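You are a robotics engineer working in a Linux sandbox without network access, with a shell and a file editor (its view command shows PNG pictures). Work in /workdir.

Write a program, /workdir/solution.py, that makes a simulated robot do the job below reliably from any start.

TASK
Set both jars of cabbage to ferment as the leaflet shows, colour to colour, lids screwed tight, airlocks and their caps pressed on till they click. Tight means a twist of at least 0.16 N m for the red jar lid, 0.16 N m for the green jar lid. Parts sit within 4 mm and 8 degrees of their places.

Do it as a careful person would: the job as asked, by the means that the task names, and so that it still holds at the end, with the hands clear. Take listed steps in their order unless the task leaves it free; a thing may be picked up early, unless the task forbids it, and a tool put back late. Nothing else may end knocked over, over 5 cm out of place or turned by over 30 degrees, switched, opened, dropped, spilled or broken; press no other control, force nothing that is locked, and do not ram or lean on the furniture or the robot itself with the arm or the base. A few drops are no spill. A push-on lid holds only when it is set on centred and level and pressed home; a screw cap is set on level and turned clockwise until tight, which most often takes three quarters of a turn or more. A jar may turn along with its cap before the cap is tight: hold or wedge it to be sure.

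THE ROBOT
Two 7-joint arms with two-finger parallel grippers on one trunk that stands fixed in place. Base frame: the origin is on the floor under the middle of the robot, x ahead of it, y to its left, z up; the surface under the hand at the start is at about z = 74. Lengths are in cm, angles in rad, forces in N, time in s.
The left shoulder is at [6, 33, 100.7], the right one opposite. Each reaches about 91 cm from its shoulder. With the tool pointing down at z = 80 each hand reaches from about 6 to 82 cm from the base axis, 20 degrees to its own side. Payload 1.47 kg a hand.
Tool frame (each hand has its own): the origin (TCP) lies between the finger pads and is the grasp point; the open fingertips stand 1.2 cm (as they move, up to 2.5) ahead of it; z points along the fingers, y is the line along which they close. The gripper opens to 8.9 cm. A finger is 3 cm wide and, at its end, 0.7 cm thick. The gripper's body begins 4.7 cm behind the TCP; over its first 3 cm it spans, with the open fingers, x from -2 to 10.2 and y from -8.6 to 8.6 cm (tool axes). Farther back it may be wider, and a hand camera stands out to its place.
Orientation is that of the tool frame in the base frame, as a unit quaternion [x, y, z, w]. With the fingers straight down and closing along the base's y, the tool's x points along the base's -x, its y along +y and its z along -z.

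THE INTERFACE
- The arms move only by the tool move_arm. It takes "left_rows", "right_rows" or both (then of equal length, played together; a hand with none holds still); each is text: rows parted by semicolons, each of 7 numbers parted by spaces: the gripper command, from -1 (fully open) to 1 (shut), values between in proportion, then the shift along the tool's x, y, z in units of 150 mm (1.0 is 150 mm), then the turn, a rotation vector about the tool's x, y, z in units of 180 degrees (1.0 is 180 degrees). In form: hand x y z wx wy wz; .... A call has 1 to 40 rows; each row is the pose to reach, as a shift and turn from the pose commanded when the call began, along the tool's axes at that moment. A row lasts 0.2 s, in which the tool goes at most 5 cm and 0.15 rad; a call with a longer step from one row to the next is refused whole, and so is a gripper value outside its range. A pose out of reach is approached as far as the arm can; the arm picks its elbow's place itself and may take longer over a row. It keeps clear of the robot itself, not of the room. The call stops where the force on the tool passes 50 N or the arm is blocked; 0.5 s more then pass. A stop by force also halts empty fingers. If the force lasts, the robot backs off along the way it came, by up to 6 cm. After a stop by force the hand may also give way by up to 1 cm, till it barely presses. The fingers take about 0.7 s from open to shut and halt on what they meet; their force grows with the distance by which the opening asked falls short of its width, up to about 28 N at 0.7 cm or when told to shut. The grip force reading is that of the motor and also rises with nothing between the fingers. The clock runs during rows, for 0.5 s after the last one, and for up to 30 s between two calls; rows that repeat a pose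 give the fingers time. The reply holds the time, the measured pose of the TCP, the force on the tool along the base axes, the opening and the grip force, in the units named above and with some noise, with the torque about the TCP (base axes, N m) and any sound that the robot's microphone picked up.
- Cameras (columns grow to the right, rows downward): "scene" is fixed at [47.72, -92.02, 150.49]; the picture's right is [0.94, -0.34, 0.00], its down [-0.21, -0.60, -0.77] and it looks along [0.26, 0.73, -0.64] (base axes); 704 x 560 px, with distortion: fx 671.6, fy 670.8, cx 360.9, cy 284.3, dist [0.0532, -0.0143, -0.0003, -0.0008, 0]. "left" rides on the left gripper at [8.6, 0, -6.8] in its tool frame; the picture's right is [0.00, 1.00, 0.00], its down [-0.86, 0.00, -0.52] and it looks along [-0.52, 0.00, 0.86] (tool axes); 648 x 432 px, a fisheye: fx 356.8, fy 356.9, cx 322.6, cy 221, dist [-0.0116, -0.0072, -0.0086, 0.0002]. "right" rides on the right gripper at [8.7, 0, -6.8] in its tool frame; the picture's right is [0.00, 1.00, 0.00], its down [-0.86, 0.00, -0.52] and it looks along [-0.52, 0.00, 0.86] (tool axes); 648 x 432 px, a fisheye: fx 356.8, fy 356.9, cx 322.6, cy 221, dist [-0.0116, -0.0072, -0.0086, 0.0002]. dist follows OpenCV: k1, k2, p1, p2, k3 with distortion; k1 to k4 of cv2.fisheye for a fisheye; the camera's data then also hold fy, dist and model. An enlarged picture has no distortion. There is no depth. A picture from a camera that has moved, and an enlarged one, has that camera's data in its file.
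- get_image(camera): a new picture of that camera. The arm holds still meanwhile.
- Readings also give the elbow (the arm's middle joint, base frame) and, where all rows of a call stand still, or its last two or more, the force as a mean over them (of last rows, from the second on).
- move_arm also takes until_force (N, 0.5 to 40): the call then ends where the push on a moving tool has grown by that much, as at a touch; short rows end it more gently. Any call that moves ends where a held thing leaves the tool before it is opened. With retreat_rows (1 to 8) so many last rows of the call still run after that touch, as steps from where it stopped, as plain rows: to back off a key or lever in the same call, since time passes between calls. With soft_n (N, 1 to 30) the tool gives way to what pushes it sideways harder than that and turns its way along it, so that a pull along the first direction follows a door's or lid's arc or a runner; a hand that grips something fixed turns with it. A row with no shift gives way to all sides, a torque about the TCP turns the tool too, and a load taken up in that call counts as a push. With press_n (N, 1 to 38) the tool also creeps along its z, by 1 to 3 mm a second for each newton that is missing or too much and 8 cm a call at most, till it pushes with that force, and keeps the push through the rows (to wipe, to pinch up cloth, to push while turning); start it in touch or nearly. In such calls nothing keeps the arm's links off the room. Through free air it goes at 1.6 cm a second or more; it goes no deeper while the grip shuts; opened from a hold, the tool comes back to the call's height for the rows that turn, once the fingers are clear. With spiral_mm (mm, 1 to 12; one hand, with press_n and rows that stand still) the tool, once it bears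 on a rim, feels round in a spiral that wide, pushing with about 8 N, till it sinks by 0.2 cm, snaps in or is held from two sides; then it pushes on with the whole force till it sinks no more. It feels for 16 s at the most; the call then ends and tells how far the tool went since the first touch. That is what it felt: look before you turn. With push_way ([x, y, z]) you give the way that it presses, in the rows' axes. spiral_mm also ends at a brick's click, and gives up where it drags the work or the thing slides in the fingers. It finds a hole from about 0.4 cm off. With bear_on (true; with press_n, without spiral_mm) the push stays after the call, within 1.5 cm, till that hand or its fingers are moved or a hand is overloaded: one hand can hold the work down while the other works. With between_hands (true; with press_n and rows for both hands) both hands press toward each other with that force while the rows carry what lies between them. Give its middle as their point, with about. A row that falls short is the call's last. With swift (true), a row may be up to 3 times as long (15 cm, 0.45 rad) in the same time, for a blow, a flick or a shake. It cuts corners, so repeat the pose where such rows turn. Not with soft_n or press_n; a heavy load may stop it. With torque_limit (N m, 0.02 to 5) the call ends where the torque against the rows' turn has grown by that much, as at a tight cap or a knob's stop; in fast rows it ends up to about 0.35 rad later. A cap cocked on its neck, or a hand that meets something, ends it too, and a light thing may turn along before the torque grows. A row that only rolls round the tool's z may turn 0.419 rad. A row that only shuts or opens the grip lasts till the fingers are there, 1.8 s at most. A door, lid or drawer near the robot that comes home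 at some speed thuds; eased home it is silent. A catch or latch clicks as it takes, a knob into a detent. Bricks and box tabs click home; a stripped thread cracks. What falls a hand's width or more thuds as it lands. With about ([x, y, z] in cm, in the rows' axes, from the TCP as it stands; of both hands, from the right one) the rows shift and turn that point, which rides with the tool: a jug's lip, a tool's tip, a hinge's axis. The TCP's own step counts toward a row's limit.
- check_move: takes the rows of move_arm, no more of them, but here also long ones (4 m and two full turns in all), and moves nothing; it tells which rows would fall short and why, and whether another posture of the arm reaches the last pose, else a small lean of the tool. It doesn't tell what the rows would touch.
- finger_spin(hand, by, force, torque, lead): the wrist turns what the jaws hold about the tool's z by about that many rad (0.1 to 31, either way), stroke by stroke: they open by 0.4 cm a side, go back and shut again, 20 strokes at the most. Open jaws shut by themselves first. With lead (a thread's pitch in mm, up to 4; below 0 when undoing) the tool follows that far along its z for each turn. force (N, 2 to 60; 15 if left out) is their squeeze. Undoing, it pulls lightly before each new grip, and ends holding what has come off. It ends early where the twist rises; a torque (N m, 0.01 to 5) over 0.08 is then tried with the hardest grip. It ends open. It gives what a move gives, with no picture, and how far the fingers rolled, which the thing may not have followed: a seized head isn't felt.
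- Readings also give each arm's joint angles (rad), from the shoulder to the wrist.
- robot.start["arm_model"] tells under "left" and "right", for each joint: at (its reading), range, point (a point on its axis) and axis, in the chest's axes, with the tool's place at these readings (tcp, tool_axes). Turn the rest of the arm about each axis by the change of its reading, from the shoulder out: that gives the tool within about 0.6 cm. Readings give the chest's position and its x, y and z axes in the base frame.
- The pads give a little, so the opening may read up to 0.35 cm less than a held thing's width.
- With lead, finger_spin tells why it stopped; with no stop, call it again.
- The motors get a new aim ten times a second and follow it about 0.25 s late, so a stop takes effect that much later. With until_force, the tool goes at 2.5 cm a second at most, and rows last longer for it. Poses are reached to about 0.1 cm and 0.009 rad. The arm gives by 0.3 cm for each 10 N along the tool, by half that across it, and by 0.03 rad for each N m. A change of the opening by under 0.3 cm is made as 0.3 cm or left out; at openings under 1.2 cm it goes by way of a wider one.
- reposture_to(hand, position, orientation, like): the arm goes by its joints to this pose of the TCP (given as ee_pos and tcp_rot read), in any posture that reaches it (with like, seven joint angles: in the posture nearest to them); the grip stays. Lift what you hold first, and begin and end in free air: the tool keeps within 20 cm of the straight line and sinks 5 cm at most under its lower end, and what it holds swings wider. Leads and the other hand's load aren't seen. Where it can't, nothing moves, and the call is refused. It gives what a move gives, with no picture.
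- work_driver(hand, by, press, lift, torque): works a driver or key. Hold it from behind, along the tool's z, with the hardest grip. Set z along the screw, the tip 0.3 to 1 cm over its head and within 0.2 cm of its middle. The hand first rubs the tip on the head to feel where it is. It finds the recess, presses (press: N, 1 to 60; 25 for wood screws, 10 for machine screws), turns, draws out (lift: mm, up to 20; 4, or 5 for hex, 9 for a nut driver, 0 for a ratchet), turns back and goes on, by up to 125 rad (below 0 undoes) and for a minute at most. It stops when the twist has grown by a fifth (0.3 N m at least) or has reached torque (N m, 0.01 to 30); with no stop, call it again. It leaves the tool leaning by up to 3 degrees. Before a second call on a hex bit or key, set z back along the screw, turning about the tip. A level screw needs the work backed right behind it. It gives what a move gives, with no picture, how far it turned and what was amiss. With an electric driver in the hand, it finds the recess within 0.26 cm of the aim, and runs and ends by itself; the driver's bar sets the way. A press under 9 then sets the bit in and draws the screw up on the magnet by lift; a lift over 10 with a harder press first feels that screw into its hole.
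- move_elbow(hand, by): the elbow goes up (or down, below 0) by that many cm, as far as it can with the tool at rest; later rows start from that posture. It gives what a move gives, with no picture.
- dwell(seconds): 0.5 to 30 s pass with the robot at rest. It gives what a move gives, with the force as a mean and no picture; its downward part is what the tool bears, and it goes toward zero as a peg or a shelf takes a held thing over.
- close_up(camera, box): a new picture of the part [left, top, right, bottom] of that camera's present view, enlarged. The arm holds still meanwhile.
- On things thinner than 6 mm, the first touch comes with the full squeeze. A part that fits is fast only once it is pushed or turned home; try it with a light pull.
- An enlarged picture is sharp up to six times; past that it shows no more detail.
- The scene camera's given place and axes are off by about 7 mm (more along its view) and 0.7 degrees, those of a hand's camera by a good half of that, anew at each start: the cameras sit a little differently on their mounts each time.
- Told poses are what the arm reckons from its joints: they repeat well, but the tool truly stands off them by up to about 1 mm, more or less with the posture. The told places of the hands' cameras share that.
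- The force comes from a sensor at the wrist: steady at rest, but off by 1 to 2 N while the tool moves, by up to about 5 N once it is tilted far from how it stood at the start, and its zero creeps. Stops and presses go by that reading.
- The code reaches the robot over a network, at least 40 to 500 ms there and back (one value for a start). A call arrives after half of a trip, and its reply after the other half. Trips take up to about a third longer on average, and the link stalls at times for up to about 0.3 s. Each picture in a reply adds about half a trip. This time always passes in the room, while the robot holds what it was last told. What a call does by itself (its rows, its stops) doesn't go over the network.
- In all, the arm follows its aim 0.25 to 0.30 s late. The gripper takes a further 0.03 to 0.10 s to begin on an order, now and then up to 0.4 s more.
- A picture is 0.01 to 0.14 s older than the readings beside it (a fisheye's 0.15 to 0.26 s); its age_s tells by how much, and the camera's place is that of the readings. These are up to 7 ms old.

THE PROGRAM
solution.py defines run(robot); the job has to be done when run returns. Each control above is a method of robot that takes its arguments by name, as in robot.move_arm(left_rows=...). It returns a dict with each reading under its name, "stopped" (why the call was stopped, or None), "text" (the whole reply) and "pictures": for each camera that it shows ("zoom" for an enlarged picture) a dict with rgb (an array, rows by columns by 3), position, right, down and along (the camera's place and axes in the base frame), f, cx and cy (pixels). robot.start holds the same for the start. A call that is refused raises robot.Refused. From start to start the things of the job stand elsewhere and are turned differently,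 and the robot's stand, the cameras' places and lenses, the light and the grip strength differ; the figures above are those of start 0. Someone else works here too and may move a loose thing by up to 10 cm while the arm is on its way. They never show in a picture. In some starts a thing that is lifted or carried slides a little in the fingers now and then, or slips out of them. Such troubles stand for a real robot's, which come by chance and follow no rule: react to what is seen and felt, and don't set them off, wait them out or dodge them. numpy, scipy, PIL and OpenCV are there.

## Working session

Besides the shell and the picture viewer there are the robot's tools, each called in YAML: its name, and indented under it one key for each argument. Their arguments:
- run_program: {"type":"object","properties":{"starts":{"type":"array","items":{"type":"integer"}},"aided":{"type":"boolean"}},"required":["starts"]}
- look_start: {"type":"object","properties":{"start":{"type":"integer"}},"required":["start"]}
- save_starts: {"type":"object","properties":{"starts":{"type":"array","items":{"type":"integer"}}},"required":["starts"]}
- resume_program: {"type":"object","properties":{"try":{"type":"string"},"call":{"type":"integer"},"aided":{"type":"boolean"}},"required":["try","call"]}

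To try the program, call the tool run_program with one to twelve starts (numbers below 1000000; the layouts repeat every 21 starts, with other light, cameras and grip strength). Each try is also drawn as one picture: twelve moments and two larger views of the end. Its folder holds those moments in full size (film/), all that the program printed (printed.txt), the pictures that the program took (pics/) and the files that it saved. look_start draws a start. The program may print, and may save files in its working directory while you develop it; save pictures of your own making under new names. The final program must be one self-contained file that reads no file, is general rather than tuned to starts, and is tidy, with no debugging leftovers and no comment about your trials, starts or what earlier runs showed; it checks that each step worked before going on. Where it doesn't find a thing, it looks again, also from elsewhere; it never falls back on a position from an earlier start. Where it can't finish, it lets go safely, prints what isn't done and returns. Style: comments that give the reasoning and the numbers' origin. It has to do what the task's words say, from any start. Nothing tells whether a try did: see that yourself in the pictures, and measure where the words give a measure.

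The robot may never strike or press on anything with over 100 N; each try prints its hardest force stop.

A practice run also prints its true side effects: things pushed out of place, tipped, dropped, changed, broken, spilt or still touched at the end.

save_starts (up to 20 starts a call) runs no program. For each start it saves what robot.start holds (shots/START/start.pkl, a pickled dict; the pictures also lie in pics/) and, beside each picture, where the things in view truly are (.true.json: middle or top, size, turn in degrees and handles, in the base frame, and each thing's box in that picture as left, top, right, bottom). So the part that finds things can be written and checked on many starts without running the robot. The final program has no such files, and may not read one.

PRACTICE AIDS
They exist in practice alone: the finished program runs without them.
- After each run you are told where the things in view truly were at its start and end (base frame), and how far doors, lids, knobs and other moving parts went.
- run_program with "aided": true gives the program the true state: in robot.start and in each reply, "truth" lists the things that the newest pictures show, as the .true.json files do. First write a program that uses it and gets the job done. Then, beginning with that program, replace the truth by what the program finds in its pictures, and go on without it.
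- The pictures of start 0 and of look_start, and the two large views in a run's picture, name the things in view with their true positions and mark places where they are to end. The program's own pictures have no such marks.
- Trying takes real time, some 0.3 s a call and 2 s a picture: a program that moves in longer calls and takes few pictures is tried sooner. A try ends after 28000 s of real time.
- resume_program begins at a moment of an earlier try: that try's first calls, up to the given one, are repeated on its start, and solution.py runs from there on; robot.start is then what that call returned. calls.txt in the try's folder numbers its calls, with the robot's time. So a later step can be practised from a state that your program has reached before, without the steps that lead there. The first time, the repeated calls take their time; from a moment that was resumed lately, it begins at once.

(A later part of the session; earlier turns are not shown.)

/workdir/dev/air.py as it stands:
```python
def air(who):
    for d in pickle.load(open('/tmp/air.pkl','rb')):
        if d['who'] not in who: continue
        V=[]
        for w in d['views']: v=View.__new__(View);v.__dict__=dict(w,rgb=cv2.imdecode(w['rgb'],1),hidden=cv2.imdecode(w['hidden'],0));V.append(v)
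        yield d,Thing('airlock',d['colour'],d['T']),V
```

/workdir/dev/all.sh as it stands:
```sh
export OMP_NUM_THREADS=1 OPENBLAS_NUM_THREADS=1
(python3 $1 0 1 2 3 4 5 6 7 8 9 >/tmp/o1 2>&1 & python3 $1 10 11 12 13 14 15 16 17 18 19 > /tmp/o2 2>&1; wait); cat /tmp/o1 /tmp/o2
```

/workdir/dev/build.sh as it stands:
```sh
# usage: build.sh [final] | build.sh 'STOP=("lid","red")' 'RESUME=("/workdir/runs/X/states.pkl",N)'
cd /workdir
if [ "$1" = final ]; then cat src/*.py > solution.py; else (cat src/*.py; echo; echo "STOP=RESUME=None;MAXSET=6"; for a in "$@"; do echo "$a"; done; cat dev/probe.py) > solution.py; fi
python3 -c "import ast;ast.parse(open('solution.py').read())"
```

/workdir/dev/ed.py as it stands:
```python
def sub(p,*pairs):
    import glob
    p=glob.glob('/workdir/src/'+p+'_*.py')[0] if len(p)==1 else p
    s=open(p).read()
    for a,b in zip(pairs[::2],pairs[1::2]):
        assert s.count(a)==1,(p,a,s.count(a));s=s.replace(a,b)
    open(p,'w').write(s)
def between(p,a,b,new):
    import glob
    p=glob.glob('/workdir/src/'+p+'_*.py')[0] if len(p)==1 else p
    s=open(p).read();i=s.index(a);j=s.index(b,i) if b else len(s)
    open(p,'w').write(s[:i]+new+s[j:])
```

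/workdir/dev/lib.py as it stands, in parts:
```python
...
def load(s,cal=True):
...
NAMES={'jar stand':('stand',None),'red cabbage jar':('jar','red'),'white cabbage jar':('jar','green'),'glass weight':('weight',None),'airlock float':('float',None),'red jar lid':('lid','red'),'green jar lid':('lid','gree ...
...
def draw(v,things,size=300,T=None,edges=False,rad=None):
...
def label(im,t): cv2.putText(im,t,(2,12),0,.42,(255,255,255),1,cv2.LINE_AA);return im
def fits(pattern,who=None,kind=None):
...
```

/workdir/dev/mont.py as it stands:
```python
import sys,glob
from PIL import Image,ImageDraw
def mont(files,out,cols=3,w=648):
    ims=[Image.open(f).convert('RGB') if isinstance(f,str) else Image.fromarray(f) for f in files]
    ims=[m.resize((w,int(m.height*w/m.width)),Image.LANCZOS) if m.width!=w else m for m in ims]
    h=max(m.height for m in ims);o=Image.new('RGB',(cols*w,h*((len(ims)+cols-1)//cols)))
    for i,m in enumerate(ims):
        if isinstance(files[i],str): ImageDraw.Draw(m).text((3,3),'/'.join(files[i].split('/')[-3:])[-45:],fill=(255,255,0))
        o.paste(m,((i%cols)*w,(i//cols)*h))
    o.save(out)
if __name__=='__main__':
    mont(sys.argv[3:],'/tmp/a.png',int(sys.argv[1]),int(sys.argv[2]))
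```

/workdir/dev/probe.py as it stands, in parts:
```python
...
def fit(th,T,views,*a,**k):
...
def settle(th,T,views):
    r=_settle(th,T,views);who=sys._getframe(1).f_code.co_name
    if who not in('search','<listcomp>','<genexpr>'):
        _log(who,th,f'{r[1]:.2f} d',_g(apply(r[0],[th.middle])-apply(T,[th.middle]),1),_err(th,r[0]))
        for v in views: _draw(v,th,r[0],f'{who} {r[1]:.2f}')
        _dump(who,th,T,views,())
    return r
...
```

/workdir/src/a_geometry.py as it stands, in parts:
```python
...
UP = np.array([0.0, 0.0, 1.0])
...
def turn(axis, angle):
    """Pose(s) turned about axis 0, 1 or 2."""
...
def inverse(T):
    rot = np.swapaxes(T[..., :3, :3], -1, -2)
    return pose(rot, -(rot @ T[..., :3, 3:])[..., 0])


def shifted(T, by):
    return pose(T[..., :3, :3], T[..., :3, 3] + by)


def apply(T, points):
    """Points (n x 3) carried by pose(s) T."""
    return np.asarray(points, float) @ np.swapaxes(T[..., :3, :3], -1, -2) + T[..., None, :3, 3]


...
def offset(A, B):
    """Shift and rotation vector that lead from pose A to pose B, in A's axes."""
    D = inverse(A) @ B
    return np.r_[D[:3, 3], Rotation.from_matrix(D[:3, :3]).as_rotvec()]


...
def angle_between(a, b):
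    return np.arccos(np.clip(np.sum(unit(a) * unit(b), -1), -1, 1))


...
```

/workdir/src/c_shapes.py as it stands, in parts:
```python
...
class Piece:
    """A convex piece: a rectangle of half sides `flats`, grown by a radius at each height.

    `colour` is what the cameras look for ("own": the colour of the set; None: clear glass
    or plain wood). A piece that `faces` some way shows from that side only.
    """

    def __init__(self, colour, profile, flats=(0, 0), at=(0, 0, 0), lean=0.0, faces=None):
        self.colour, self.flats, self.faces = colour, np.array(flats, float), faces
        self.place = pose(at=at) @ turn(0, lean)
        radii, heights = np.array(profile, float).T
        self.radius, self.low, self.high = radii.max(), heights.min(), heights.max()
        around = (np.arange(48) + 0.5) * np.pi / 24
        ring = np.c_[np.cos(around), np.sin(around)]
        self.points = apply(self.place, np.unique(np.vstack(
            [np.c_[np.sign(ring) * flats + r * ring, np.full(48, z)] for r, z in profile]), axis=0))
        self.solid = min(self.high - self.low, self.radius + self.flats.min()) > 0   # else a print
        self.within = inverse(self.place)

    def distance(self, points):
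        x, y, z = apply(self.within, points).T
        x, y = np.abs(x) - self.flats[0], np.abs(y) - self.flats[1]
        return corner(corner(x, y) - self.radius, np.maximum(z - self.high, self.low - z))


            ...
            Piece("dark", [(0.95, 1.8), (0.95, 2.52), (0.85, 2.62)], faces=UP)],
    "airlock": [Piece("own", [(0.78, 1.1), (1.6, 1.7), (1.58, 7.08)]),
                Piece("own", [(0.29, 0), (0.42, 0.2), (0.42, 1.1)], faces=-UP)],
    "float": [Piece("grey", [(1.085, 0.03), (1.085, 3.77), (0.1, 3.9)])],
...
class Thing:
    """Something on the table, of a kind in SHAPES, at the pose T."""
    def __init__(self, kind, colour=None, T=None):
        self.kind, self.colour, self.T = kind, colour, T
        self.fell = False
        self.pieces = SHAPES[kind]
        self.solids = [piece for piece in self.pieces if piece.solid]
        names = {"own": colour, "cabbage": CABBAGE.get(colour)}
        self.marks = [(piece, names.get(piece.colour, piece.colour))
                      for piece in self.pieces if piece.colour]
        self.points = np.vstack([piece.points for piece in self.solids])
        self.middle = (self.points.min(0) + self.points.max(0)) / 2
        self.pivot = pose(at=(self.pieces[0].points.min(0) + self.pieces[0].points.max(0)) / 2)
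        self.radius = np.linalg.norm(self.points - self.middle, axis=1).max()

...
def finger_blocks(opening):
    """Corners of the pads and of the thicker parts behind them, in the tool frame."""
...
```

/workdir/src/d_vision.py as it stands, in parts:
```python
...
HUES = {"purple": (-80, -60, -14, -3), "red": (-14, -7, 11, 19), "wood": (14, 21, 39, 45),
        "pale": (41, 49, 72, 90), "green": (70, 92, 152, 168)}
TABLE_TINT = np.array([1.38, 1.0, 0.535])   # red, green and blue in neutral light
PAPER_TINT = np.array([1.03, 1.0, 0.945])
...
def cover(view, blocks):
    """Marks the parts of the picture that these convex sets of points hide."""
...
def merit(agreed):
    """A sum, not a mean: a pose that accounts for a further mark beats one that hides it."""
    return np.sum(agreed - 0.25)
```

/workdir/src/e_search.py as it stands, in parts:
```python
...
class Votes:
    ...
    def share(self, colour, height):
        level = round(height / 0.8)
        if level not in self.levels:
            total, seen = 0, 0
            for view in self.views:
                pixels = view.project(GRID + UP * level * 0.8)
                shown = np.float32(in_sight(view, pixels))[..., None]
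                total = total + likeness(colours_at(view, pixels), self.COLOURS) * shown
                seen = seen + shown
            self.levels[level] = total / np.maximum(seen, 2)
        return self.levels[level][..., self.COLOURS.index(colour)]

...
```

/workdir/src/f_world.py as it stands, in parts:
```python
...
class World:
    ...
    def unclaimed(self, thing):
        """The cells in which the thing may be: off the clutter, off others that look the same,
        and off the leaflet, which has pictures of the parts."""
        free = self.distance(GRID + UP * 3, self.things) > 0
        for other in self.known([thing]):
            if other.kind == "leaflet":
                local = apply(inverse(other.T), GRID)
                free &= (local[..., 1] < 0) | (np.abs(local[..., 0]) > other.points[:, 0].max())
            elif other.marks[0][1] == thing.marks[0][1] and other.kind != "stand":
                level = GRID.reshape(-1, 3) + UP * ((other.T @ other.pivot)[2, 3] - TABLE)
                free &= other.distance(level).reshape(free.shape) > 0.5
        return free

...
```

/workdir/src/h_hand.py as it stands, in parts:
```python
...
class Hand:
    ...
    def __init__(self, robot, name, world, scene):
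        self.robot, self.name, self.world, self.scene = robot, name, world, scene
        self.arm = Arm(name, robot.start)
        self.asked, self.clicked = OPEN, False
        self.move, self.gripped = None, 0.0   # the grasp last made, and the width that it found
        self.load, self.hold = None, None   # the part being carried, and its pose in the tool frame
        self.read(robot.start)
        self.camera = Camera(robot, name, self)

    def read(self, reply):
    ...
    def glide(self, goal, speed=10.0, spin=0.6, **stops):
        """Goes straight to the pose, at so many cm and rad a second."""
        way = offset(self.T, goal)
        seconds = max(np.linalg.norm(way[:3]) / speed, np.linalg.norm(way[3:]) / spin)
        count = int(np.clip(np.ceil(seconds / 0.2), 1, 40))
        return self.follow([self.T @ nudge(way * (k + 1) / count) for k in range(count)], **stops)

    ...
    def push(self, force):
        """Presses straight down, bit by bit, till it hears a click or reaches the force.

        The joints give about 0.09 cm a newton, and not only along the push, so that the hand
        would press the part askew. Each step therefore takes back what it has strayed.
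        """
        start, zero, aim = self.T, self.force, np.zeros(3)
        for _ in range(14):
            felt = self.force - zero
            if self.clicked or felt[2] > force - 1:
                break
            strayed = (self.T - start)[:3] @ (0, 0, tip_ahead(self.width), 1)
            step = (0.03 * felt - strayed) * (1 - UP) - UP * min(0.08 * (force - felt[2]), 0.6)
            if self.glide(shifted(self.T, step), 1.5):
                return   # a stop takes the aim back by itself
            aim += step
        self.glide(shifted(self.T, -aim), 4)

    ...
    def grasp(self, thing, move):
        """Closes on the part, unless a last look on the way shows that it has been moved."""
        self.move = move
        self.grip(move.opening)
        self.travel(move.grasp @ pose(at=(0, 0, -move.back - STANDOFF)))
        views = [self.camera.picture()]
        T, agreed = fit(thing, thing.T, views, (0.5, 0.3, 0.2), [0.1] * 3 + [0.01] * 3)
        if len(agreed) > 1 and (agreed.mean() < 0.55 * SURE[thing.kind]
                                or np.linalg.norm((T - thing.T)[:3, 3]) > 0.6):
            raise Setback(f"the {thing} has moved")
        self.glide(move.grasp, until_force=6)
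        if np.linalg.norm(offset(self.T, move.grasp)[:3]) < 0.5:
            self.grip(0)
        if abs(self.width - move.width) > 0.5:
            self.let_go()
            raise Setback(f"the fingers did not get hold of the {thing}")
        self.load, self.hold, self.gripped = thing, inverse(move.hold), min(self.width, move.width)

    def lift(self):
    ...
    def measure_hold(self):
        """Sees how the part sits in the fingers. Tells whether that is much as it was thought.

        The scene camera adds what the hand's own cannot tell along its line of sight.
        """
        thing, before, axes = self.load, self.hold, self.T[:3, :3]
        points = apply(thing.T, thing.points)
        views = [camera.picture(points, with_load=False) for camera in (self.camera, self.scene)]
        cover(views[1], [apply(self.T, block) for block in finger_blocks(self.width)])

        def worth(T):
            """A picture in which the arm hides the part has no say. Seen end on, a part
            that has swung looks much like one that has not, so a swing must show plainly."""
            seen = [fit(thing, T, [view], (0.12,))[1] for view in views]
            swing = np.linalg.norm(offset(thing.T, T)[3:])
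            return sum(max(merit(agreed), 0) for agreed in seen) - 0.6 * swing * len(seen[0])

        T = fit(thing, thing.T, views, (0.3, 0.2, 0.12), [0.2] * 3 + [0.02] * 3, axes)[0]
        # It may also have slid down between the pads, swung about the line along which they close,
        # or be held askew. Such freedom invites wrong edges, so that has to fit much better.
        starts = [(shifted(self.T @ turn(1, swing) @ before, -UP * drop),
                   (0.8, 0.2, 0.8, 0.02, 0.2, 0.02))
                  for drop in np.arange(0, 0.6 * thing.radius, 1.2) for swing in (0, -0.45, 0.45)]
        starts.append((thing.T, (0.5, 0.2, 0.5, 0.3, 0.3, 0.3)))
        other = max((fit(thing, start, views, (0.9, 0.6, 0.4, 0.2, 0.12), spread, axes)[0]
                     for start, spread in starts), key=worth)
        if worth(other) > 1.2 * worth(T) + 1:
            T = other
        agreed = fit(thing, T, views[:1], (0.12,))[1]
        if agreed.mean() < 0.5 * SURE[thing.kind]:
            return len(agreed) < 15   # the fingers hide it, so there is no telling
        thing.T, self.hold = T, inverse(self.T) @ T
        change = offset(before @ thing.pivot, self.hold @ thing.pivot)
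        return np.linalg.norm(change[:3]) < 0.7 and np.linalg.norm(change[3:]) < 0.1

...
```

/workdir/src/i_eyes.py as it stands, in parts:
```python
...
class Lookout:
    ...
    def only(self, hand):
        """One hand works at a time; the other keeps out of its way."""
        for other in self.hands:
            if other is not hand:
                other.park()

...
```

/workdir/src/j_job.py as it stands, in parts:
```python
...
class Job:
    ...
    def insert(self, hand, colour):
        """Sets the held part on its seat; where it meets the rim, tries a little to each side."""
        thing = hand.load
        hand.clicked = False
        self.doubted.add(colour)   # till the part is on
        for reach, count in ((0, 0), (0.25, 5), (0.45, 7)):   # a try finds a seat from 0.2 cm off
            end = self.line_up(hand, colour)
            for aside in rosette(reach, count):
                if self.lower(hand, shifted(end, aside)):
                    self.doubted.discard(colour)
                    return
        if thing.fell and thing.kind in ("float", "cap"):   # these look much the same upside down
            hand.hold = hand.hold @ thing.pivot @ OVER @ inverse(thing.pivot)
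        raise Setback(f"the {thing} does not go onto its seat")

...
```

```bash
cd /workdir && cat > dev/air2.py <<'E'
exec(open('dev/lib.py').read());exec(open('dev/air.py').read())
HUES['thin red']=(-14,-7,18,25);HUES['thin green']=(39,47,152,168)
def variant(th,wide):
    t=Thing(th.kind,th.colour,th.T)
    if wide: t.marks=[(p,'thin '+c) for p,c in t.marks]
    return t
def truth(d,th):
    ts=[t for t in d['truth'] if NAMES[t['name']]==(th.kind,th.colour)]
    return ts[0] if ts else None
rows=[]
if sys.argv[1]=='0':
  for d,th0,views in air(['measure_hold']):
    t=truth(d,th0)
    if t is None: continue
    out=[]
    for wide in (0,1):
        thing=variant(th0,wide);H=views[0].carrier;axes=H[:3,:3];before=inverse(H)@thing.T
        def worth(T):
            seen=[fit(thing,T,[view],(0.12,))[1] for view in views];swing=np.linalg.norm(offset(thing.T,T)[3:])
            return sum(max(merit(a),0) for a in seen)-.6*swing*len(seen[0])
        T=fit(thing,thing.T,views,(0.3,0.2,0.12),[0.2]*3+[0.02]*3,axes)[0];R=(0.9,0.6,0.4,0.2,0.12)
        c=[fit(thing,shifted(H@turn(1,s)@before,-UP*drop),views,R,(0.8,0.2,0.8,0.02,0.2,0.02),axes)[0] for drop in np.arange(0,.6*thing.radius,1.2) for s in(0,-.45,.45)]
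        c+=[fit(thing,thing.T,views,R,(.5,.2,.5,.3,.3,.3),axes)[0]]
        o=max(c,key=worth);wo,wt=worth(o),worth(T);sw=wo>1.2*wt+1;o=o if sw else T
        a=fit(thing,o,views[:1],(.12,))[1]
        out.append((np.linalg.norm((apply(o,[thing.middle])[0]-t['centre'])[:2]),np.degrees(angle_between(o[:3,2],UP))-t['tilt'],wt,wo,sw,a.mean()))
    rows.append(out)
    if any(o[4] or o[0]>.35 or abs(o[1])>4 for o in out): print(d.get('run'),d['n'],th0.colour,*['| %.2f %.0f w %.1f %.1f sw %d sc %.2f'%o for o in out],'true tilt',t['tilt'])
  R=np.array(rows);print(len(R))
  for k in (0,1): print('pos',np.percentile(R[:,k,0],[50,90,99]),'tilt',np.percentile(abs(R[:,k,1]),[50,90,99]),'ratio',np.percentile(R[:,k,3]/R[:,k,2].clip(1),[50,90,97]),'score',np.percentile(R[:,k,5],[1,10,50]))
else:
  res={}
  for d,th0,views in air(['locate','sight_base','sits']):
    t=truth(d,th0)
    if t is None: continue
    out=[]
    for wide in (0,1):
        thing=variant(th0,wide)
        if d['who']=='locate': T,s=settle(thing,thing.T,views)
        else: T,a=fit(thing,thing.T,views,*d['args']);s=a.mean()
        out.append((np.linalg.norm((apply(T,[thing.middle])[0]-t['centre'])[:2]),np.degrees(angle_between(T[:3,2],UP))-t['tilt'],s))
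    if min(o[0] for o in out)<2: res.setdefault((d['who'],th0.colour),[]).append(out)
    if abs(out[0][0]-out[1][0])>.25 or abs(out[0][1]-out[1][1])>5: print(d.get('run'),d['n'],d['who'],th0.colour,*['| %.2f %.0f sc %.2f'%o for o in out])
  for k,v in sorted(res.items()):
    R=np.array(v);print(k,len(R))
    for k in (0,1): print('  pos',np.percentile(R[:,k,0],[50,90,99]),'tilt',np.percentile(abs(R[:,k,1]),[50,90,99]),'score',np.percentile(R[:,k,2],[1,10,50]))
E
time bash dev/all.sh dev/air2.py
```

```text
Traceback (most recent call last):
  File "/workdir/dev/air2.py", line 13, in <module>
    t=truth(d,th0)
  File "/workdir/dev/air2.py", line 8, in truth
    ts=[t for t in d['truth'] if NAMES[t['name']]==(th.kind,th.colour)]
                   ~^^^^^^^^^
KeyError: 'truth'
Traceback (most recent call last):
  File "/workdir/dev/air2.py", line 34, in <module>
    t=truth(d,th0)
  File "/workdir/dev/air2.py", line 8, in truth
    ts=[t for t in d['truth'] if NAMES[t['name']]==(th.kind,th.colour)]
                   ~^^^^^^^^^
KeyError: 'truth'
real	0m0.635s
user	0m0.874s
sys	0m0.256s
```

```bash
cd /workdir && python3 -c "
import pickle
D=pickle.load(open('/tmp/air.pkl','rb'));print(len(D),{k:(v if k not in('views','T') else '') for k,v in D[0].items()})"
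```

```text
556 {'who': 'locate', 'kind': 'airlock', 'colour': 'red', 'T': '', 'views': '', 'args': (), 'n': 242, 'run': '018_start27', 'true': {'name': 'red airlock', 'centre': [79.6, 42.8, 75.6], 'size': [3.2, 3.2, 7.1], 'yaw': 74.0, 'tilt': 90, 'foot_top_z': [73.5, 77.7]}}
```

```bash
cd /workdir && python3 - <<'E'
s=open('dev/air2.py').read()
i=s.index('def truth');j=s.index('rows=[]')
open('dev/air2.py','w').write(s[:i]+"def truth(d,th): return d['true']\n"+s[j:])
E
time bash dev/all.sh dev/air2.py
```

```text
018_start29 243 red | 0.15 0 w -0.1 17.7 sw 1 sc 0.99 | 0.15 0 w -0.1 22.7 sw 1 sc 0.99 true tilt 0
018_start37 288 red | 1.49 -30 w 13.7 14.7 sw 0 sc 0.85 | 1.48 -30 w 13.0 13.3 sw 0 sc 0.81 true tilt 32
018_start42 257 green | 0.30 -12 w -0.2 -0.6 sw 0 sc 0.17 | 0.08 -0 w -0.3 25.2 sw 1 sc 0.81 true tilt 102
018_start42 260 green | 0.20 -11 w -0.3 -1.3 sw 0 sc 0.16 | 0.06 -0 w 0.1 27.6 sw 1 sc 0.82 true tilt 102
020_start42 263 green | 0.26 -10 w 4.6 3.2 sw 0 sc 0.20 | 0.04 -0 w 19.1 45.2 sw 1 sc 0.96 true tilt 99
020_start42 266 green | 0.30 -10 w 5.8 2.7 sw 0 sc 0.17 | 0.04 -0 w 18.1 46.9 sw 1 sc 0.96 true tilt 99
020_start53 336 green | 0.11 0 w 10.2 20.6 sw 1 sc 0.86 | 0.14 -0 w 21.6 20.7 sw 0 sc 0.94 true tilt 1
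020_start59 284 red | 0.10 -0 w 13.2 21.0 sw 1 sc 0.92 | 0.06 -1 w 18.1 31.2 sw 1 sc 0.84 true tilt 2
023_start63 405 green | 0.17 1 w -0.4 12.2 sw 1 sc 0.72 | 0.18 -1 w 0.1 25.6 sw 1 sc 0.92 true tilt 101
023_start63 408 green | 0.17 0 w -0.4 11.7 sw 1 sc 0.70 | 0.17 -1 w -0.3 24.6 sw 1 sc 0.92 true tilt 101
023_start63 431 green | 0.13 1 w 24.6 28.8 sw 0 sc 0.75 | 0.15 2 w 25.5 31.8 sw 1 sc 0.82 true tilt 0
023_start64 282 green | 0.26 0 w 11.4 12.9 sw 0 sc 0.50 | 0.25 6 w 10.2 13.5 sw 1 sc 0.40 true tilt 0
025_start73 222 red | 0.74 -1 w 3.0 0.0 sw 0 sc 0.33 | 0.80 -0 w 3.1 2.3 sw 0 sc 0.32 true tilt 90
025_start83 311 green | 0.32 -7 w 20.5 23.7 sw 0 sc 0.98 | 0.10 0 w 15.5 22.5 sw 1 sc 0.98 true tilt 7
025_start83 323 green | 0.39 -7 w 18.0 18.2 sw 0 sc 0.97 | 0.05 0 w 14.5 20.1 sw 1 sc 0.98 true tilt 7
025_start83 363 green | 0.39 -7 w 19.3 20.5 sw 0 sc 0.94 | 0.03 0 w 12.6 21.6 sw 1 sc 0.92 true tilt 7
145
pos [0.137 0.248 0.587] tilt [ 0.388  0.921 11.596] ratio [1.009 1.102 1.475] score [0.169 0.583 0.765]
pos [0.13  0.224 0.572] tilt [0.327 0.824 4.16 ] ratio [ 1.013  1.139 16.289] score [0.435 0.672 0.856]
020_start60 424 sight_base red | 0.56 0 sc 0.17 | 0.29 0 sc 0.13
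023_start53 298 locate red | 8.32 -0 sc 0.00 | 6.85 11 sc 0.06
025_start78 242 locate red | 15.11 -2 sc 0.00 | 15.46 -2 sc 0.00
025_start83 436 locate green | 5.63 -170 sc 0.06 | 6.16 -175 sc 0.07
025_start83 441 locate green | 36.64 -99 sc 0.22 | 35.61 -104 sc 0.15
025_start83 475 locate green | 0.12 -180 sc 0.62 | 0.09 -0 sc 0.70
('locate', 'green') 72
  pos [0.135 0.227 0.383] tilt [ 0.     1.    53.423] score [0.536 0.71  0.854]
  pos [0.125 0.23  0.328] tilt [0.    0.329 1.   ] score [0.677 0.81  0.903]
('locate', 'red') 70
  pos [0.098 0.19  0.257] tilt [0.    0.033 1.31 ] score [0.657 0.779 0.829]
  pos [0.1   0.194 0.251] tilt [0.    0.037 1.31 ] score [0.794 0.817 0.874]
('sight_base', 'green') 78
  pos [0.113 0.212 0.29 ] tilt [0. 0. 0.] score [0.545 0.621 0.686]
  pos [0.112 0.219 0.291] tilt [0. 0. 0.] score [0.581 0.675 0.733]
('sight_base', 'red') 77
  pos [0.1   0.198 0.387] tilt [0. 0. 0.] score [0.204 0.643 0.7  ]
  pos [0.106 0.189 0.297] tilt [0. 0. 0.] score [0.193 0.651 0.739]
('sits', 'green') 49
  pos [0.124 0.239 0.384] tilt [0.452 1.575 2.015] score [0.329 0.457 0.634]
  pos [0.129 0.248 0.371] tilt [0.72  1.8   1.977] score [0.326 0.446 0.719]
('sits', 'red') 52
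  pos [0.125 0.235 0.316] tilt [0.814 1.988 3.09 ] score [0.45  0.545 0.655]
  pos [0.13  0.243 0.328] tilt [1.015 2.231 3.128] score [0.414 0.574 0.693]
real	0m22.623s
user	0m35.592s
sys	0m0.589s
```

```bash
cd /workdir && grep -n "measure_hold green airlock" runs/025_start83/log.txt runs/023_start64/log.txt; grep -n "measure_hold red airlock" runs/025_start73/log.txt runs/018_start37/log.txt; cat > /tmp/v.py <<'E'
exec(open('dev/lib.py').read());exec(open('dev/air.py').read())
HUES['thin red']=(-14,-7,18,25);HUES['thin green']=(39,47,152,168)
ims=[]
for d,th,V in air(['measure_hold']):
    if d['run']=='025_start83': print(d['n'],d['true'])
    if (d['run'],d['n']) in(('023_start64',282),('025_start73',222),('018_start37',288)):
        th.marks=[(p,'thin '+c) for p,c in th.marks]
        for v in V:
            v.rgb=np.uint8(v.rgb*(1-.3*v.hidden[...,None]));ims.append(label(draw(v,th,400,edges=True),d['run']))
mont(ims[::2]+ims[1::2],'/tmp/m.png',3,400)
E
python3 /tmp/v.py
```

```text
runs/025_start83/log.txt:342:690 c305 measure_hold green airlock 0.96 n23 d -0.51 0.81 0.04 r7.0 at 47.7 -12.8 99.5 t7 err -0.16 0.36 0.02 t0
runs/025_start83/log.txt:352:703 c311 measure_hold green airlock 0.98 n23 d -0.08 0.02 0.05 r0.3 at 54.0 -15.4 96.4 t0 err -0.03 0.32 0.00 t7
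runs/025_start83/log.txt:368:729 c323 measure_hold green airlock 0.98 n23 d 0.02 -0.06 0.02 r0.1 at 51.9 -11.4 96.5 t0 err -0.08 0.38 -0.02 t7
runs/025_start83/log.txt:412:808 c363 measure_hold green airlock 0.93 n23 d -0.07 0.05 -0.02 r0.3 at 56.0 -15.3 94.4 t0 err -0.05 0.38 0.00 t7
runs/023_start64/log.txt:261:559 c282 measure_hold green airlock 0.50 n43 d -0.20 0.10 -0.01 r0.4 at 61.6 -11.0 94.4 t0 err -0.25 0.10 0.13 t0
runs/023_start64/log.txt:266:569 c287 measure_hold green airlock 0.63 n43 d -0.06 0.09 0.12 r0.5 at 54.7 -26.8 80.3 t90 err -0.21 0.06 -0.09 t90
runs/023_start64/log.txt:290:606 c312 measure_hold green airlock 0.96 n19 d -0.03 -0.10 -0.09 r0.9 at 59.9 -13.1 94.4 t1 err -0.03 0.02 0.03 t3
runs/025_start73/log.txt:239:495 c222 measure_hold red airlock 0.31 n43 d -0.04 0.00 -0.16 r0.9 at 52.0 28.0 80.1 t89 err -0.68 0.26 2.85 t90
runs/025_start73/log.txt:265:527 c242 measure_hold red airlock 0.68 n25 d 0.06 0.01 0.08 r0.4 at 58.9 2.7 94.5 t0 err 0.08 -0.17 -0.06 t0
runs/018_start37/log.txt:244:513 c260 measure_hold red airlock 0.81 n38 d -0.14 -0.08 -0.11 r0.4 at 51.4 23.1 80.1 t90 err -0.05 -0.10 -0.02 t90
runs/018_start37/log.txt:264:544 c281 measure_hold red airlock 0.70 n23 d 1.66 3.05 0.87 r31.8 at 58.5 12.9 94.8 t32 err 0.84 1.44 0.13 t0
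runs/018_start37/log.txt:269:553 c288 measure_hold red airlock 0.86 n24 d -0.08 -0.15 0.05 r2.4 at 61.8 11.4 96.5 t2 err 0.96 1.13 -0.71 t32
runs/018_start37/log.txt:316:632 c337 measure_hold red airlock 0.88 n36 d 0.03 -0.06 -0.15 r0.5 at 67.8 3.4 94.3 t0 err 0.04 -0.04 -0.01 t0
45 {'name': 'red airlock', 'centre': [61.8, 21.1, 80.2], 'size': [3.2, 3.2, 7.1], 'yaw': 75.0, 'tilt': 90, 'foot_top_z': [78.6, 81.8]}
219 {'name': 'red airlock', 'centre': [53.2, -4.8, 94.5], 'size': [3.2, 3.2, 7.1], 'yaw': -130.0, 'tilt': 1, 'foot_top_z': [90.9, 98.1]}
225 {'name': 'red airlock', 'centre': [51.3, 13.2, 96.4], 'size': [3.2, 3.2, 7.1], 'yaw': -135.0, 'tilt': 0, 'foot_top_z': [92.8, 99.9]}
263 {'name': 'red airlock', 'centre': [61.2, -4.9, 94.6], 'size': [3.2, 3.2, 7.1], 'yaw': -135.0, 'tilt': 0, 'foot_top_z': [91.0, 98.1]}
305 {'name': 'green airlock', 'centre': [47.9, -13.2, 99.5], 'size': [3.2, 3.2, 7.1], 'yaw': -62.0, 'tilt': 0, 'foot_top_z': [95.9, 103.1]}
311 {'name': 'green airlock', 'centre': [54.0, -15.7, 96.4], 'size': [3.2, 3.2, 7.1], 'yaw': -83.0, 'tilt': 7, 'foot_top_z': [92.7, 100.1]}
323 {'name': 'green airlock', 'centre': [52.0, -11.8, 96.5], 'size': [3.2, 3.2, 7.1], 'yaw': -88.0, 'tilt': 7, 'foot_top_z': [92.7, 100.2]}
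363 {'name': 'green airlock', 'centre': [56.1, -15.7, 94.4], 'size': [3.2, 3.2, 7.1], 'yaw': -87.0, 'tilt': 7, 'foot_top_z': [90.7, 98.1]}
```

View /tmp/m.png

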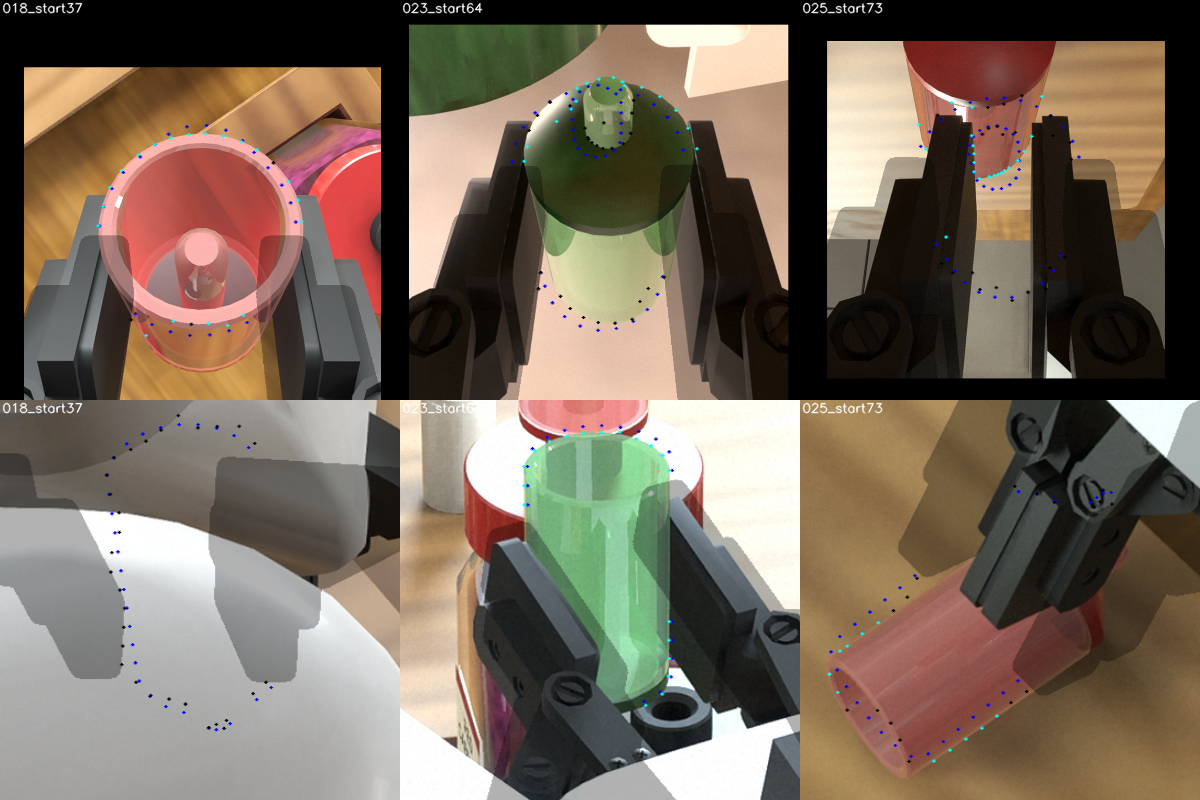

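```bash
cd /workdir && python3 - <<'E'
exec(open('dev/ed.py').read())
sub('c','''    `colour` is what the cameras look for ("own": the colour of the set; None: clear glass
    or plain wood). A piece that `faces` some way shows from that side only.
''','''    `colour` is what the cameras look for ("own": the colour of the set; "thin": the same, but
    see-through; None: clear glass or plain wood). A piece that `faces` some way shows from
    that side only.
''',
'''[Piece("own", [(0.78, 1.1), (1.6, 1.7), (1.58, 7.08)]),
                Piece("own", [(0.29''','''[Piece("thin", [(0.78, 1.1), (1.6, 1.7), (1.58, 7.08)]),
                Piece("thin", [(0.29''',
'''names = {"own": colour, "cabbage"''','''names = {"own": colour, "thin": f"thin {colour}", "cabbage"''',
'''                      for piece in self.pieces if piece.colour]
''','''                      for piece in self.pieces if piece.colour]
        self.main_colour = self.marks[0][1].split()[-1]
''')
sub('d','''        "pale": (41, 49, 72, 90), "green": (70, 92, 152, 168)}
''','''        "pale": (41, 49, 72, 90), "green": (70, 92, 152, 168),
        # One see-through wall shifts the hue of the wood behind it by 10 to 20 degrees only.
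        "thin red": (-14, -7, 18, 25), "thin green": (39, 47, 152, 168)}
''')
sub('e','self.COLOURS.index(colour)]','self.COLOURS.index(colour.split()[-1])]')
sub('f','other.marks[0][1] == thing.marks[0][1]','other.main_colour == thing.main_colour')
sub('h','''        for _ in range(14):
            felt''','''        for _ in range(20):
            felt''','''            if self.glide(shifted(self.T, step), 1.5):
                return   # a stop takes the aim back by itself
            aim += step
''','''            stopped = self.glide(shifted(self.T, step), 1.5)
            if "limit" in self.stopped:
                return
            aim = np.zeros(3) if stopped else aim + step   # a stop takes the aim back by itself
''')
E
grep -h -o "stopped=.*" runs/02[35]_*/log.txt | cut -c1-60 | sed 's/[0-9.]\+/N/g' | sort | uniq -c | sort -rn; sed -n 1,40p src/g_plan.py; grep -n -B6 -A6 "left the tool" runs/025_start83/log.txt | cut -c1-170 | head -60
```

```text
    383 stopped=FORCE
     48 stopped=the twist at the wrist rose to the torque asked  fin
     32 stopped= the held thing left the tool; the commanded pos
      5 stopped=FORCE stops so far=N, the hardest at N N
      3 stopped= the held thing left the tool; the commanded pos hea
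      1 stopped= the force on the tool passed its limit at N N  hea


# ---------------------------------------------------------------- planning

OPEN = 8.88   # the gripper's reading when it is wide open
ORDER = ("jar", "weight", "lid", "airlock", "float", "cap")   # the leaflet's steps
# For each part: what it goes on; the heights of its foot over that thing's foot where it would
# meet the rim, where the hand sets it, and where it ends up; the force that counts as a touch,
# and the most that one side of the part bears before it swings between the pads.
Seat = namedtuple("Seat", "base rim set home touch firm")
SEATS = {"jar": Seat("stand", 3.2, 1.2, 1.2, 7, 9),
         "weight": Seat("jar", 13.7, 10.3, 10.3, 3, 3),
         "lid": Seat("jar", 13.7, 12.7, 12.3, 3, 4),
         "airlock": Seat("lid", 2.6, 1.65, 1.5, 3, 5),
         "float": Seat("airlock", 7.1, 4.9, 2.1, 3, 3),
         "cap": Seat("airlock", 7.1, 6.15, 6.0, 3, 8)}
# Grips across a part's axis: the turn about that axis in degrees, the width between the
# pads, the height of the fingertips over the foot, and a cost. A jar is best held by its faces.
GRIPS = {"jar": [(spin, 7.0 if spin % 90 else 6.0, low, 2.5 * (spin % 90 > 0))
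                 for spin in (0, 45, 90, 135) for low in np.arange(2.7, 7.7, 0.7)],
         "weight": [(0, 0.8, 1.5, 0), (0, 4.4, 0.25, 1), (90, 4.4, 0.25, 1)],
         "lid": [(0, 5.95, 0.4, 0)], "cap": [(0, 3.8, 0.3, 0)],
         "airlock": [(0, 3.2, 2.7, 0), (0, 3.2, 3.9, 0.1)],
         "float": [(0, 2.2, 2.5, 0), (0, 2.2, 0.6, 0.2)]}
REGRASP = 3.0   # the cost of setting a part down on the way
STANDOFF = 2.5   # between the fingertips and a part before the hand goes for it


def steady_ways(kind):
    """The attitudes in which a part is safely left: an airlock lying, the others upright."""
    if kind == "airlock":
        return headings(12, 2 * np.pi, lying=True)
    return headings(8 if kind in ("jar", "weight") else 1)


class Holds:
    """All ways of holding a part: the tool's poses in the part's frame, with their data."""

    def __init__(self, kind, slack):
        thing, rows = Thing(kind, T=np.eye(4)), []
262-570 c236   . l repo 61.20 3.24 99.52 F 0.0 -1.0 0.1 M 0.16 0.00 -0.01 w 4.8
263-572 c237   . l move 61.20 3.22 99.45 F -0.2 -1.0 -0.3 M 0.15 -0.03 0.00 w 2.44
264-573 c238   . l move 61.18 3.21 98.88 F 0.0 -1.1 0.4 M 0.16 0.00 -0.01 w 2.44
265-574 c239   . l move 61.21 3.18 98.83 F -1.1 -0.6 6.2 M 0.19 0.00 -0.01 w 2.44
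266-576 c240   . l move 61.22 3.18 98.80 F -1.7 0.0 13.0 M 0.22 0.06 0.00 w 2.44
267-578 c241   . l move 61.20 3.27 98.81 F -3.1 0.5 19.4 M 0.26 0.15 0.01 w 2.24
268:580 c242   . l move 61.11 3.26 98.83 F -0.2 -0.8 2.2 M 0.13 0.02 0.00 w 2.37 stopped= the held thing left the tool; the commanded pos
269-581 c243   . l move 61.21 3.27 99.30 F 0.0 -0.9 -0.5 M 0.13 0.01 -0.01 w 2.37
270-582 c244   . l move 61.20 3.24 99.31 F -0.1 -0.9 -0.2 M 0.14 -0.01 -0.01 w 4.45
271-584 c245   . l move 61.23 3.21 102.35 F -0.4 -1.2 0.0 M 0.19 -0.07 0.00 w 4.45
272-584 c245 SETBACK the red airlock did not click
273-584 c245 ==== STEP airlock red
274-587 c246   . l move 61.30 6.02 105.14 F -0.5 -1.3 0.1 M 0.19 -0.07 0.01 w 4.45
--
309-643 c277   . l move 61.17 3.24 98.88 F -0.3 -0.7 0.1 M 0.12 -0.06 -0.01 w 2.44
310-645 c278   . l move 61.24 3.19 98.84 F -1.2 -0.2 5.7 M 0.17 0.00 -0.01 w 2.44
311-646 c279   . l move 61.24 3.22 98.82 F -1.4 0.0 13.1 M 0.17 0.00 -0.01 w 2.48
312-648 c280   . l move 61.20 3.34 98.81 F -1.2 0.8 20.0 M 0.21 -0.04 -0.01 w 2.04
313-650 c281   . l move 61.25 3.30 98.79 F -2.7 2.1 27.2 M 0.27 0.04 -0.01 w 2.08
314-651 c282   . l move 61.16 3.33 98.67 F -1.5 2.6 32.1 M 0.35 0.02 -0.03 w 2.12 heard=snap
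315:653 c283   . l move 61.25 3.21 99.40 F -0.5 -1.1 -0.3 M 0.17 -0.08 -0.02 w 2.41 stopped= the held thing left the tool; the commanded pos
316-654 c284   . l move 61.24 3.20 99.42 F -0.3 -0.9 -0.5 M 0.14 -0.06 -0.02 w 2.41
317-655 c285   . l move 61.13 3.19 99.42 F -0.6 -0.8 -0.1 M 0.12 -0.09 -0.01 w 4.39
318-656 c286   . l move 61.18 3.22 102.37 F -0.2 -1.0 0.2 M 0.17 -0.03 -0.02 w 4.39
319-656 c287 sits red airlock 0.63 n36 d -0.05 0.00 0.03 r2.2 at 61.2 3.2 92.6 t1 err -0.10 -0.01 -0.03 t0
320-656 c287 ==== STEP airlock green
321-660 c288   . l repo 37.70 36.08 114.48 F -0.6 -1.1 0.5 M 0.18 -0.10 -0.01 w 4.39
```

```bash
cd /workdir && cat > dev/mh.py <<'E'
exec(open('dev/lib.py').read())
n=0
for pat in (('023_*','018_*'),('020_*','025_*'))[int(sys.argv[1])>0]:
  for d in fits(pat,'measure_hold'):
    thing,views=d['thing'],d['views'];t=d['true']
    if t is None: continue
    H=views[0].carrier;axes=H[:3,:3];before=inverse(H)@thing.T;n+=1
    def worth(T):
        seen=[fit(thing,T,[view],(0.12,))[1] for view in views];swing=np.linalg.norm(offset(thing.T,T)[3:])
        return sum(max(merit(a),0) for a in seen)-.6*swing*len(seen[0])
    T=fit(thing,thing.T,views,(0.3,0.2,0.12),[0.2]*3+[0.02]*3,axes)[0];R=(0.9,0.6,0.4,0.2,0.12)
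    c=[fit(thing,shifted(H@turn(1,s)@before,-UP*drop),views,R,(0.8,0.2,0.8,0.02,0.2,0.02),axes)[0] for drop in np.arange(0,.6*thing.radius,1.2) for s in(0,-.45,.45)]
    c+=[fit(thing,thing.T,views,R,(.5,.2,.5,.3,.3,.3),axes)[0]]
    o=max(c,key=worth);wo,wt=worth(o),worth(T)
    e=lambda o:(np.linalg.norm(apply(o,[thing.middle])[0]-t['centre']),np.degrees(angle_between(o[:3,2],UP))-t['tilt'])
    if wo>1.2*wt+.5 or e(T)[0]>.6 or abs(e(T)[1])>6: print(d['run'],d['n'],thing,'T %.2f %.0f other %.2f %.0f'%(*e(T),*e(o)),'w %.1f margin %.1f'%(wt,wo-1.2*wt))
print(n)
E
time bash dev/all.sh dev/mh.py
```

```text
023_start53 46 red jar T 0.22 1 other 0.39 1 w 17.5 margin 30.7
023_start53 68 red jar T 0.52 0 other 0.12 1 w 20.9 margin 9.4
023_start60 91 green jar T 0.33 1 other 0.21 1 w 4.4 margin 10.2
023_start63 405 green airlock T 0.21 -11 other 0.19 -1 w 0.0 margin 26.1
023_start63 408 green airlock T 0.22 -11 other 0.18 -1 w -0.3 margin 24.7
023_start63 431 green airlock T 0.15 1 other 0.17 2 w 25.7 margin 0.7
023_start64 71 green jar T 2.70 -1 other 0.15 -0 w -1.0 margin 47.9
023_start64 282 green airlock T 0.29 0 other 0.29 4 w 10.3 margin 1.5
023_start65 74 green jar T 0.86 1 other 0.38 1 w -1.0 margin 50.2
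023_start65 97 weight T 0.55 -3 other 0.24 0 w -0.3 margin 23.9
023_start65 458 red cap T 0.40 -0 other 0.24 -0 w 8.6 margin 4.8
023_start66 205 red lid T 0.24 -15 other 0.19 1 w 8.1 margin 24.5
023_start66 217 red lid T 0.09 -10 other 0.07 -0 w 25.3 margin 0.5
023_start66 262 red lid T 0.09 -7 other 0.11 -4 w 21.2 margin -1.6
018_start27 48 red jar T 0.07 1 other 0.30 1 w -0.5 margin 3.1
018_start29 48 red jar T 0.12 -0 other 0.13 1 w 2.5 margin 1.1
018_start29 243 red airlock T 0.64 1 other 0.15 0 w -0.1 margin 23.3
018_start37 69 green jar T 0.74 1 other 0.32 1 w 10.1 margin 9.5
018_start37 288 red airlock T 1.64 -30 other 1.61 -29 w 12.8 margin -1.9
018_start41 66 red jar T 0.41 2 other 0.21 0 w 8.7 margin 30.0
018_start41 326 red cap T 0.78 -4 other 0.08 -0 w 8.8 margin 7.0
018_start42 257 green airlock T 0.40 -12 other 0.08 -0 w -0.4 margin 25.9
018_start42 260 green airlock T 0.25 -11 other 0.04 2 w -0.1 margin 19.9
018_start42 522 green cap T 0.18 179 other 0.24 179 w 25.7 margin -7.1
018_start42 560 green cap T 0.23 -180 other 0.22 -177 w 2.5 margin 20.6
018_start42 607 green cap T 0.04 -177 other 0.09 -176 w 16.8 margin -2.3
018_start42 618 green cap T 0.11 -179 other 0.14 -178 w 17.8 margin -3.1
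018_start42 649 green cap T 0.13 -180 other 0.15 -179 w 22.0 margin -3.7
018_start44 48 red jar T 0.67 -0 other 0.28 0 w 12.6 margin 25.3
018_start44 146 weight T 0.27 -1 other 0.38 7 w 0.7 margin 1.4
018_start44 149 weight T 0.37 -6 other 0.45 -6 w 2.8 margin 0.6
366
020_start42 263 green airlock T 0.23 -10 other 0.10 -0 w 19.2 margin 22.8
020_start42 266 green airlock T 0.33 -10 other 0.10 -0 w 18.0 margin 24.7
020_start53 91 green jar T 0.83 -1 other 0.11 1 w -0.4 margin 35.9
020_start56 74 green jar T 0.16 1 other 0.25 -0 w 9.8 margin 6.4
020_start58 91 green jar T 0.60 -0 other 0.17 -1 w -0.7 margin 46.0
020_start59 284 red airlock T 0.13 -2 other 0.08 -1 w 18.2 margin 9.5
020_start60 90 green jar T 0.25 1 other 0.22 1 w 11.9 margin 2.6
025_start73 222 red airlock T 2.96 -0 other 1.78 -5 w 2.6 margin -0.3
025_start74 47 red jar T 0.41 -1 other 0.27 -0 w 30.7 margin 11.0
025_start75 73 green jar T 0.67 0 other 0.29 2 w 6.4 margin 13.3
025_start75 96 weight T 0.99 0 other 0.08 0 w 8.1 margin 33.5
025_start79 72 green jar T 0.65 -1 other 0.32 1 w 6.0 margin 4.8
025_start81 90 green jar T 0.11 -0 other 0.27 0 w 11.7 margin 1.7
025_start82 69 red jar T 0.10 0 other 0.20 2 w 14.3 margin 10.4
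025_start83 311 green airlock T 0.29 -7 other 0.16 0 w 15.5 margin 4.0
025_start83 323 green airlock T 0.35 -7 other 0.12 0 w 14.2 margin 2.8
025_start83 363 green airlock T 0.31 -6 other 0.12 0 w 12.7 margin 7.2
357
real	0m38.224s
user	1m13.134s
sys	0m0.946s
```

```bash
cd /workdir && python3 - <<'E'
exec(open('dev/ed.py').read())
sub('h','''        self.load, self.hold = None, None   # the part being carried, and its pose in the tool frame
''','''        # The part being carried, and its pose in the tool frame: as last seen, and as grasped.
        self.load = self.hold = self.first_hold = None
''','''        self.load, self.hold, self.gripped = thing, inverse(move.hold), min(self.width, move.width)
''','''        self.load, self.gripped = thing, min(self.width, move.width)
        self.hold = self.first_hold = inverse(move.hold)
''','''        cover(views[1], [apply(self.T, block) for block in finger_blocks(self.width)])

''','''        cover(views[1], [apply(self.T, block) for block in finger_blocks(self.width)])
        expected = (thing.T, self.T @ self.first_hold)   # the last look may have misled

''','''            swing = np.linalg.norm(offset(thing.T, T)[3:])
''','''            swing = min(np.linalg.norm(offset(start, T)[3:]) for start in expected)
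''','''        T = fit(thing, thing.T, views, (0.3, 0.2, 0.12), [0.2] * 3 + [0.02] * 3, axes)[0]
''','''        T = max((fit(thing, start, views, (0.3, 0.2, 0.12), [0.2] * 3 + [0.02] * 3, axes)[0]
                 for start in expected), key=worth)
''','1.2 * worth(T) + 1:','1.2 * worth(T) + 2:')
sub('j','''            hand.hold = hand.hold @ thing.pivot''','''            hand.hold = hand.first_hold = hand.hold @ thing.pivot''')
E
grep -n "\.hold = \|\.load = \|, self.hold = " src/*.py; bash dev/build.sh; awk 'length>100' src/*.py; cp -r src backup/src_026; cat dev/sum.sh dev/seg.sh
```

```text
src/h_hand.py:63:        self.load = self.hold = self.first_hold = None
src/h_hand.py:97:            self.load = None
src/h_hand.py:250:        self.hold = self.first_hold = inverse(move.hold)
src/h_hand.py:270:        self.load = None
src/h_hand.py:306:        thing.T, self.hold = T, inverse(self.T) @ T
src/j_job.py:195:            hand.hold = hand.first_hold = hand.hold @ thing.pivot @ OVER @ inverse(thing.pivot)
src/j_job.py:200:        hand.load = None
src/j_job.py:234:        holder.load = None
src/j_job.py:350:                thing, hand.load = hand.load, None
# usage: sum.sh RUNPREFIX : the noteworthy lines of each try
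cd /workdir
for d in $(ls -d runs/$1_* | sort -V); do echo "## $d $(tail -1 $d/log.txt)"; grep -E "SETBACK|STOCK|ASIDE|LOOKOVER|NOT SIT|Error|GAVE|final False|PLAN.*None|thud|crack|passed its|blocked|INJECT" $d/log.txt | sed -E 's/ F .* w / w /' | cut -c1-${2:-120}; awk '/==== STEP/{if(n>2)printf "%s:%d probes; ",s,n; s=$5" "$6;n=0} /un=[37]( |$)/{n++} END{if(n>2)printf "%s:%d probes",s,n; print ""}' $d/log.txt | grep .; done
# usage: seg.sh RUN FROM TO [width] : log lines of those calls
awk -v a=$2 -v b=$3 '{n=substr($2,2)+0; if(n>=a&&n<=b)print}' /workdir/runs/$1/log.txt | sed -E 's/ stops so far=[0-9]+//; s/ hardest[^=]*=[^ ]* N//; s/ M -?[0-9.]+ -?[0-9.]+ -?[0-9.]+//; s/^[0-9]+ //; s/  \. //' | cut -c1-${4:-130}
```

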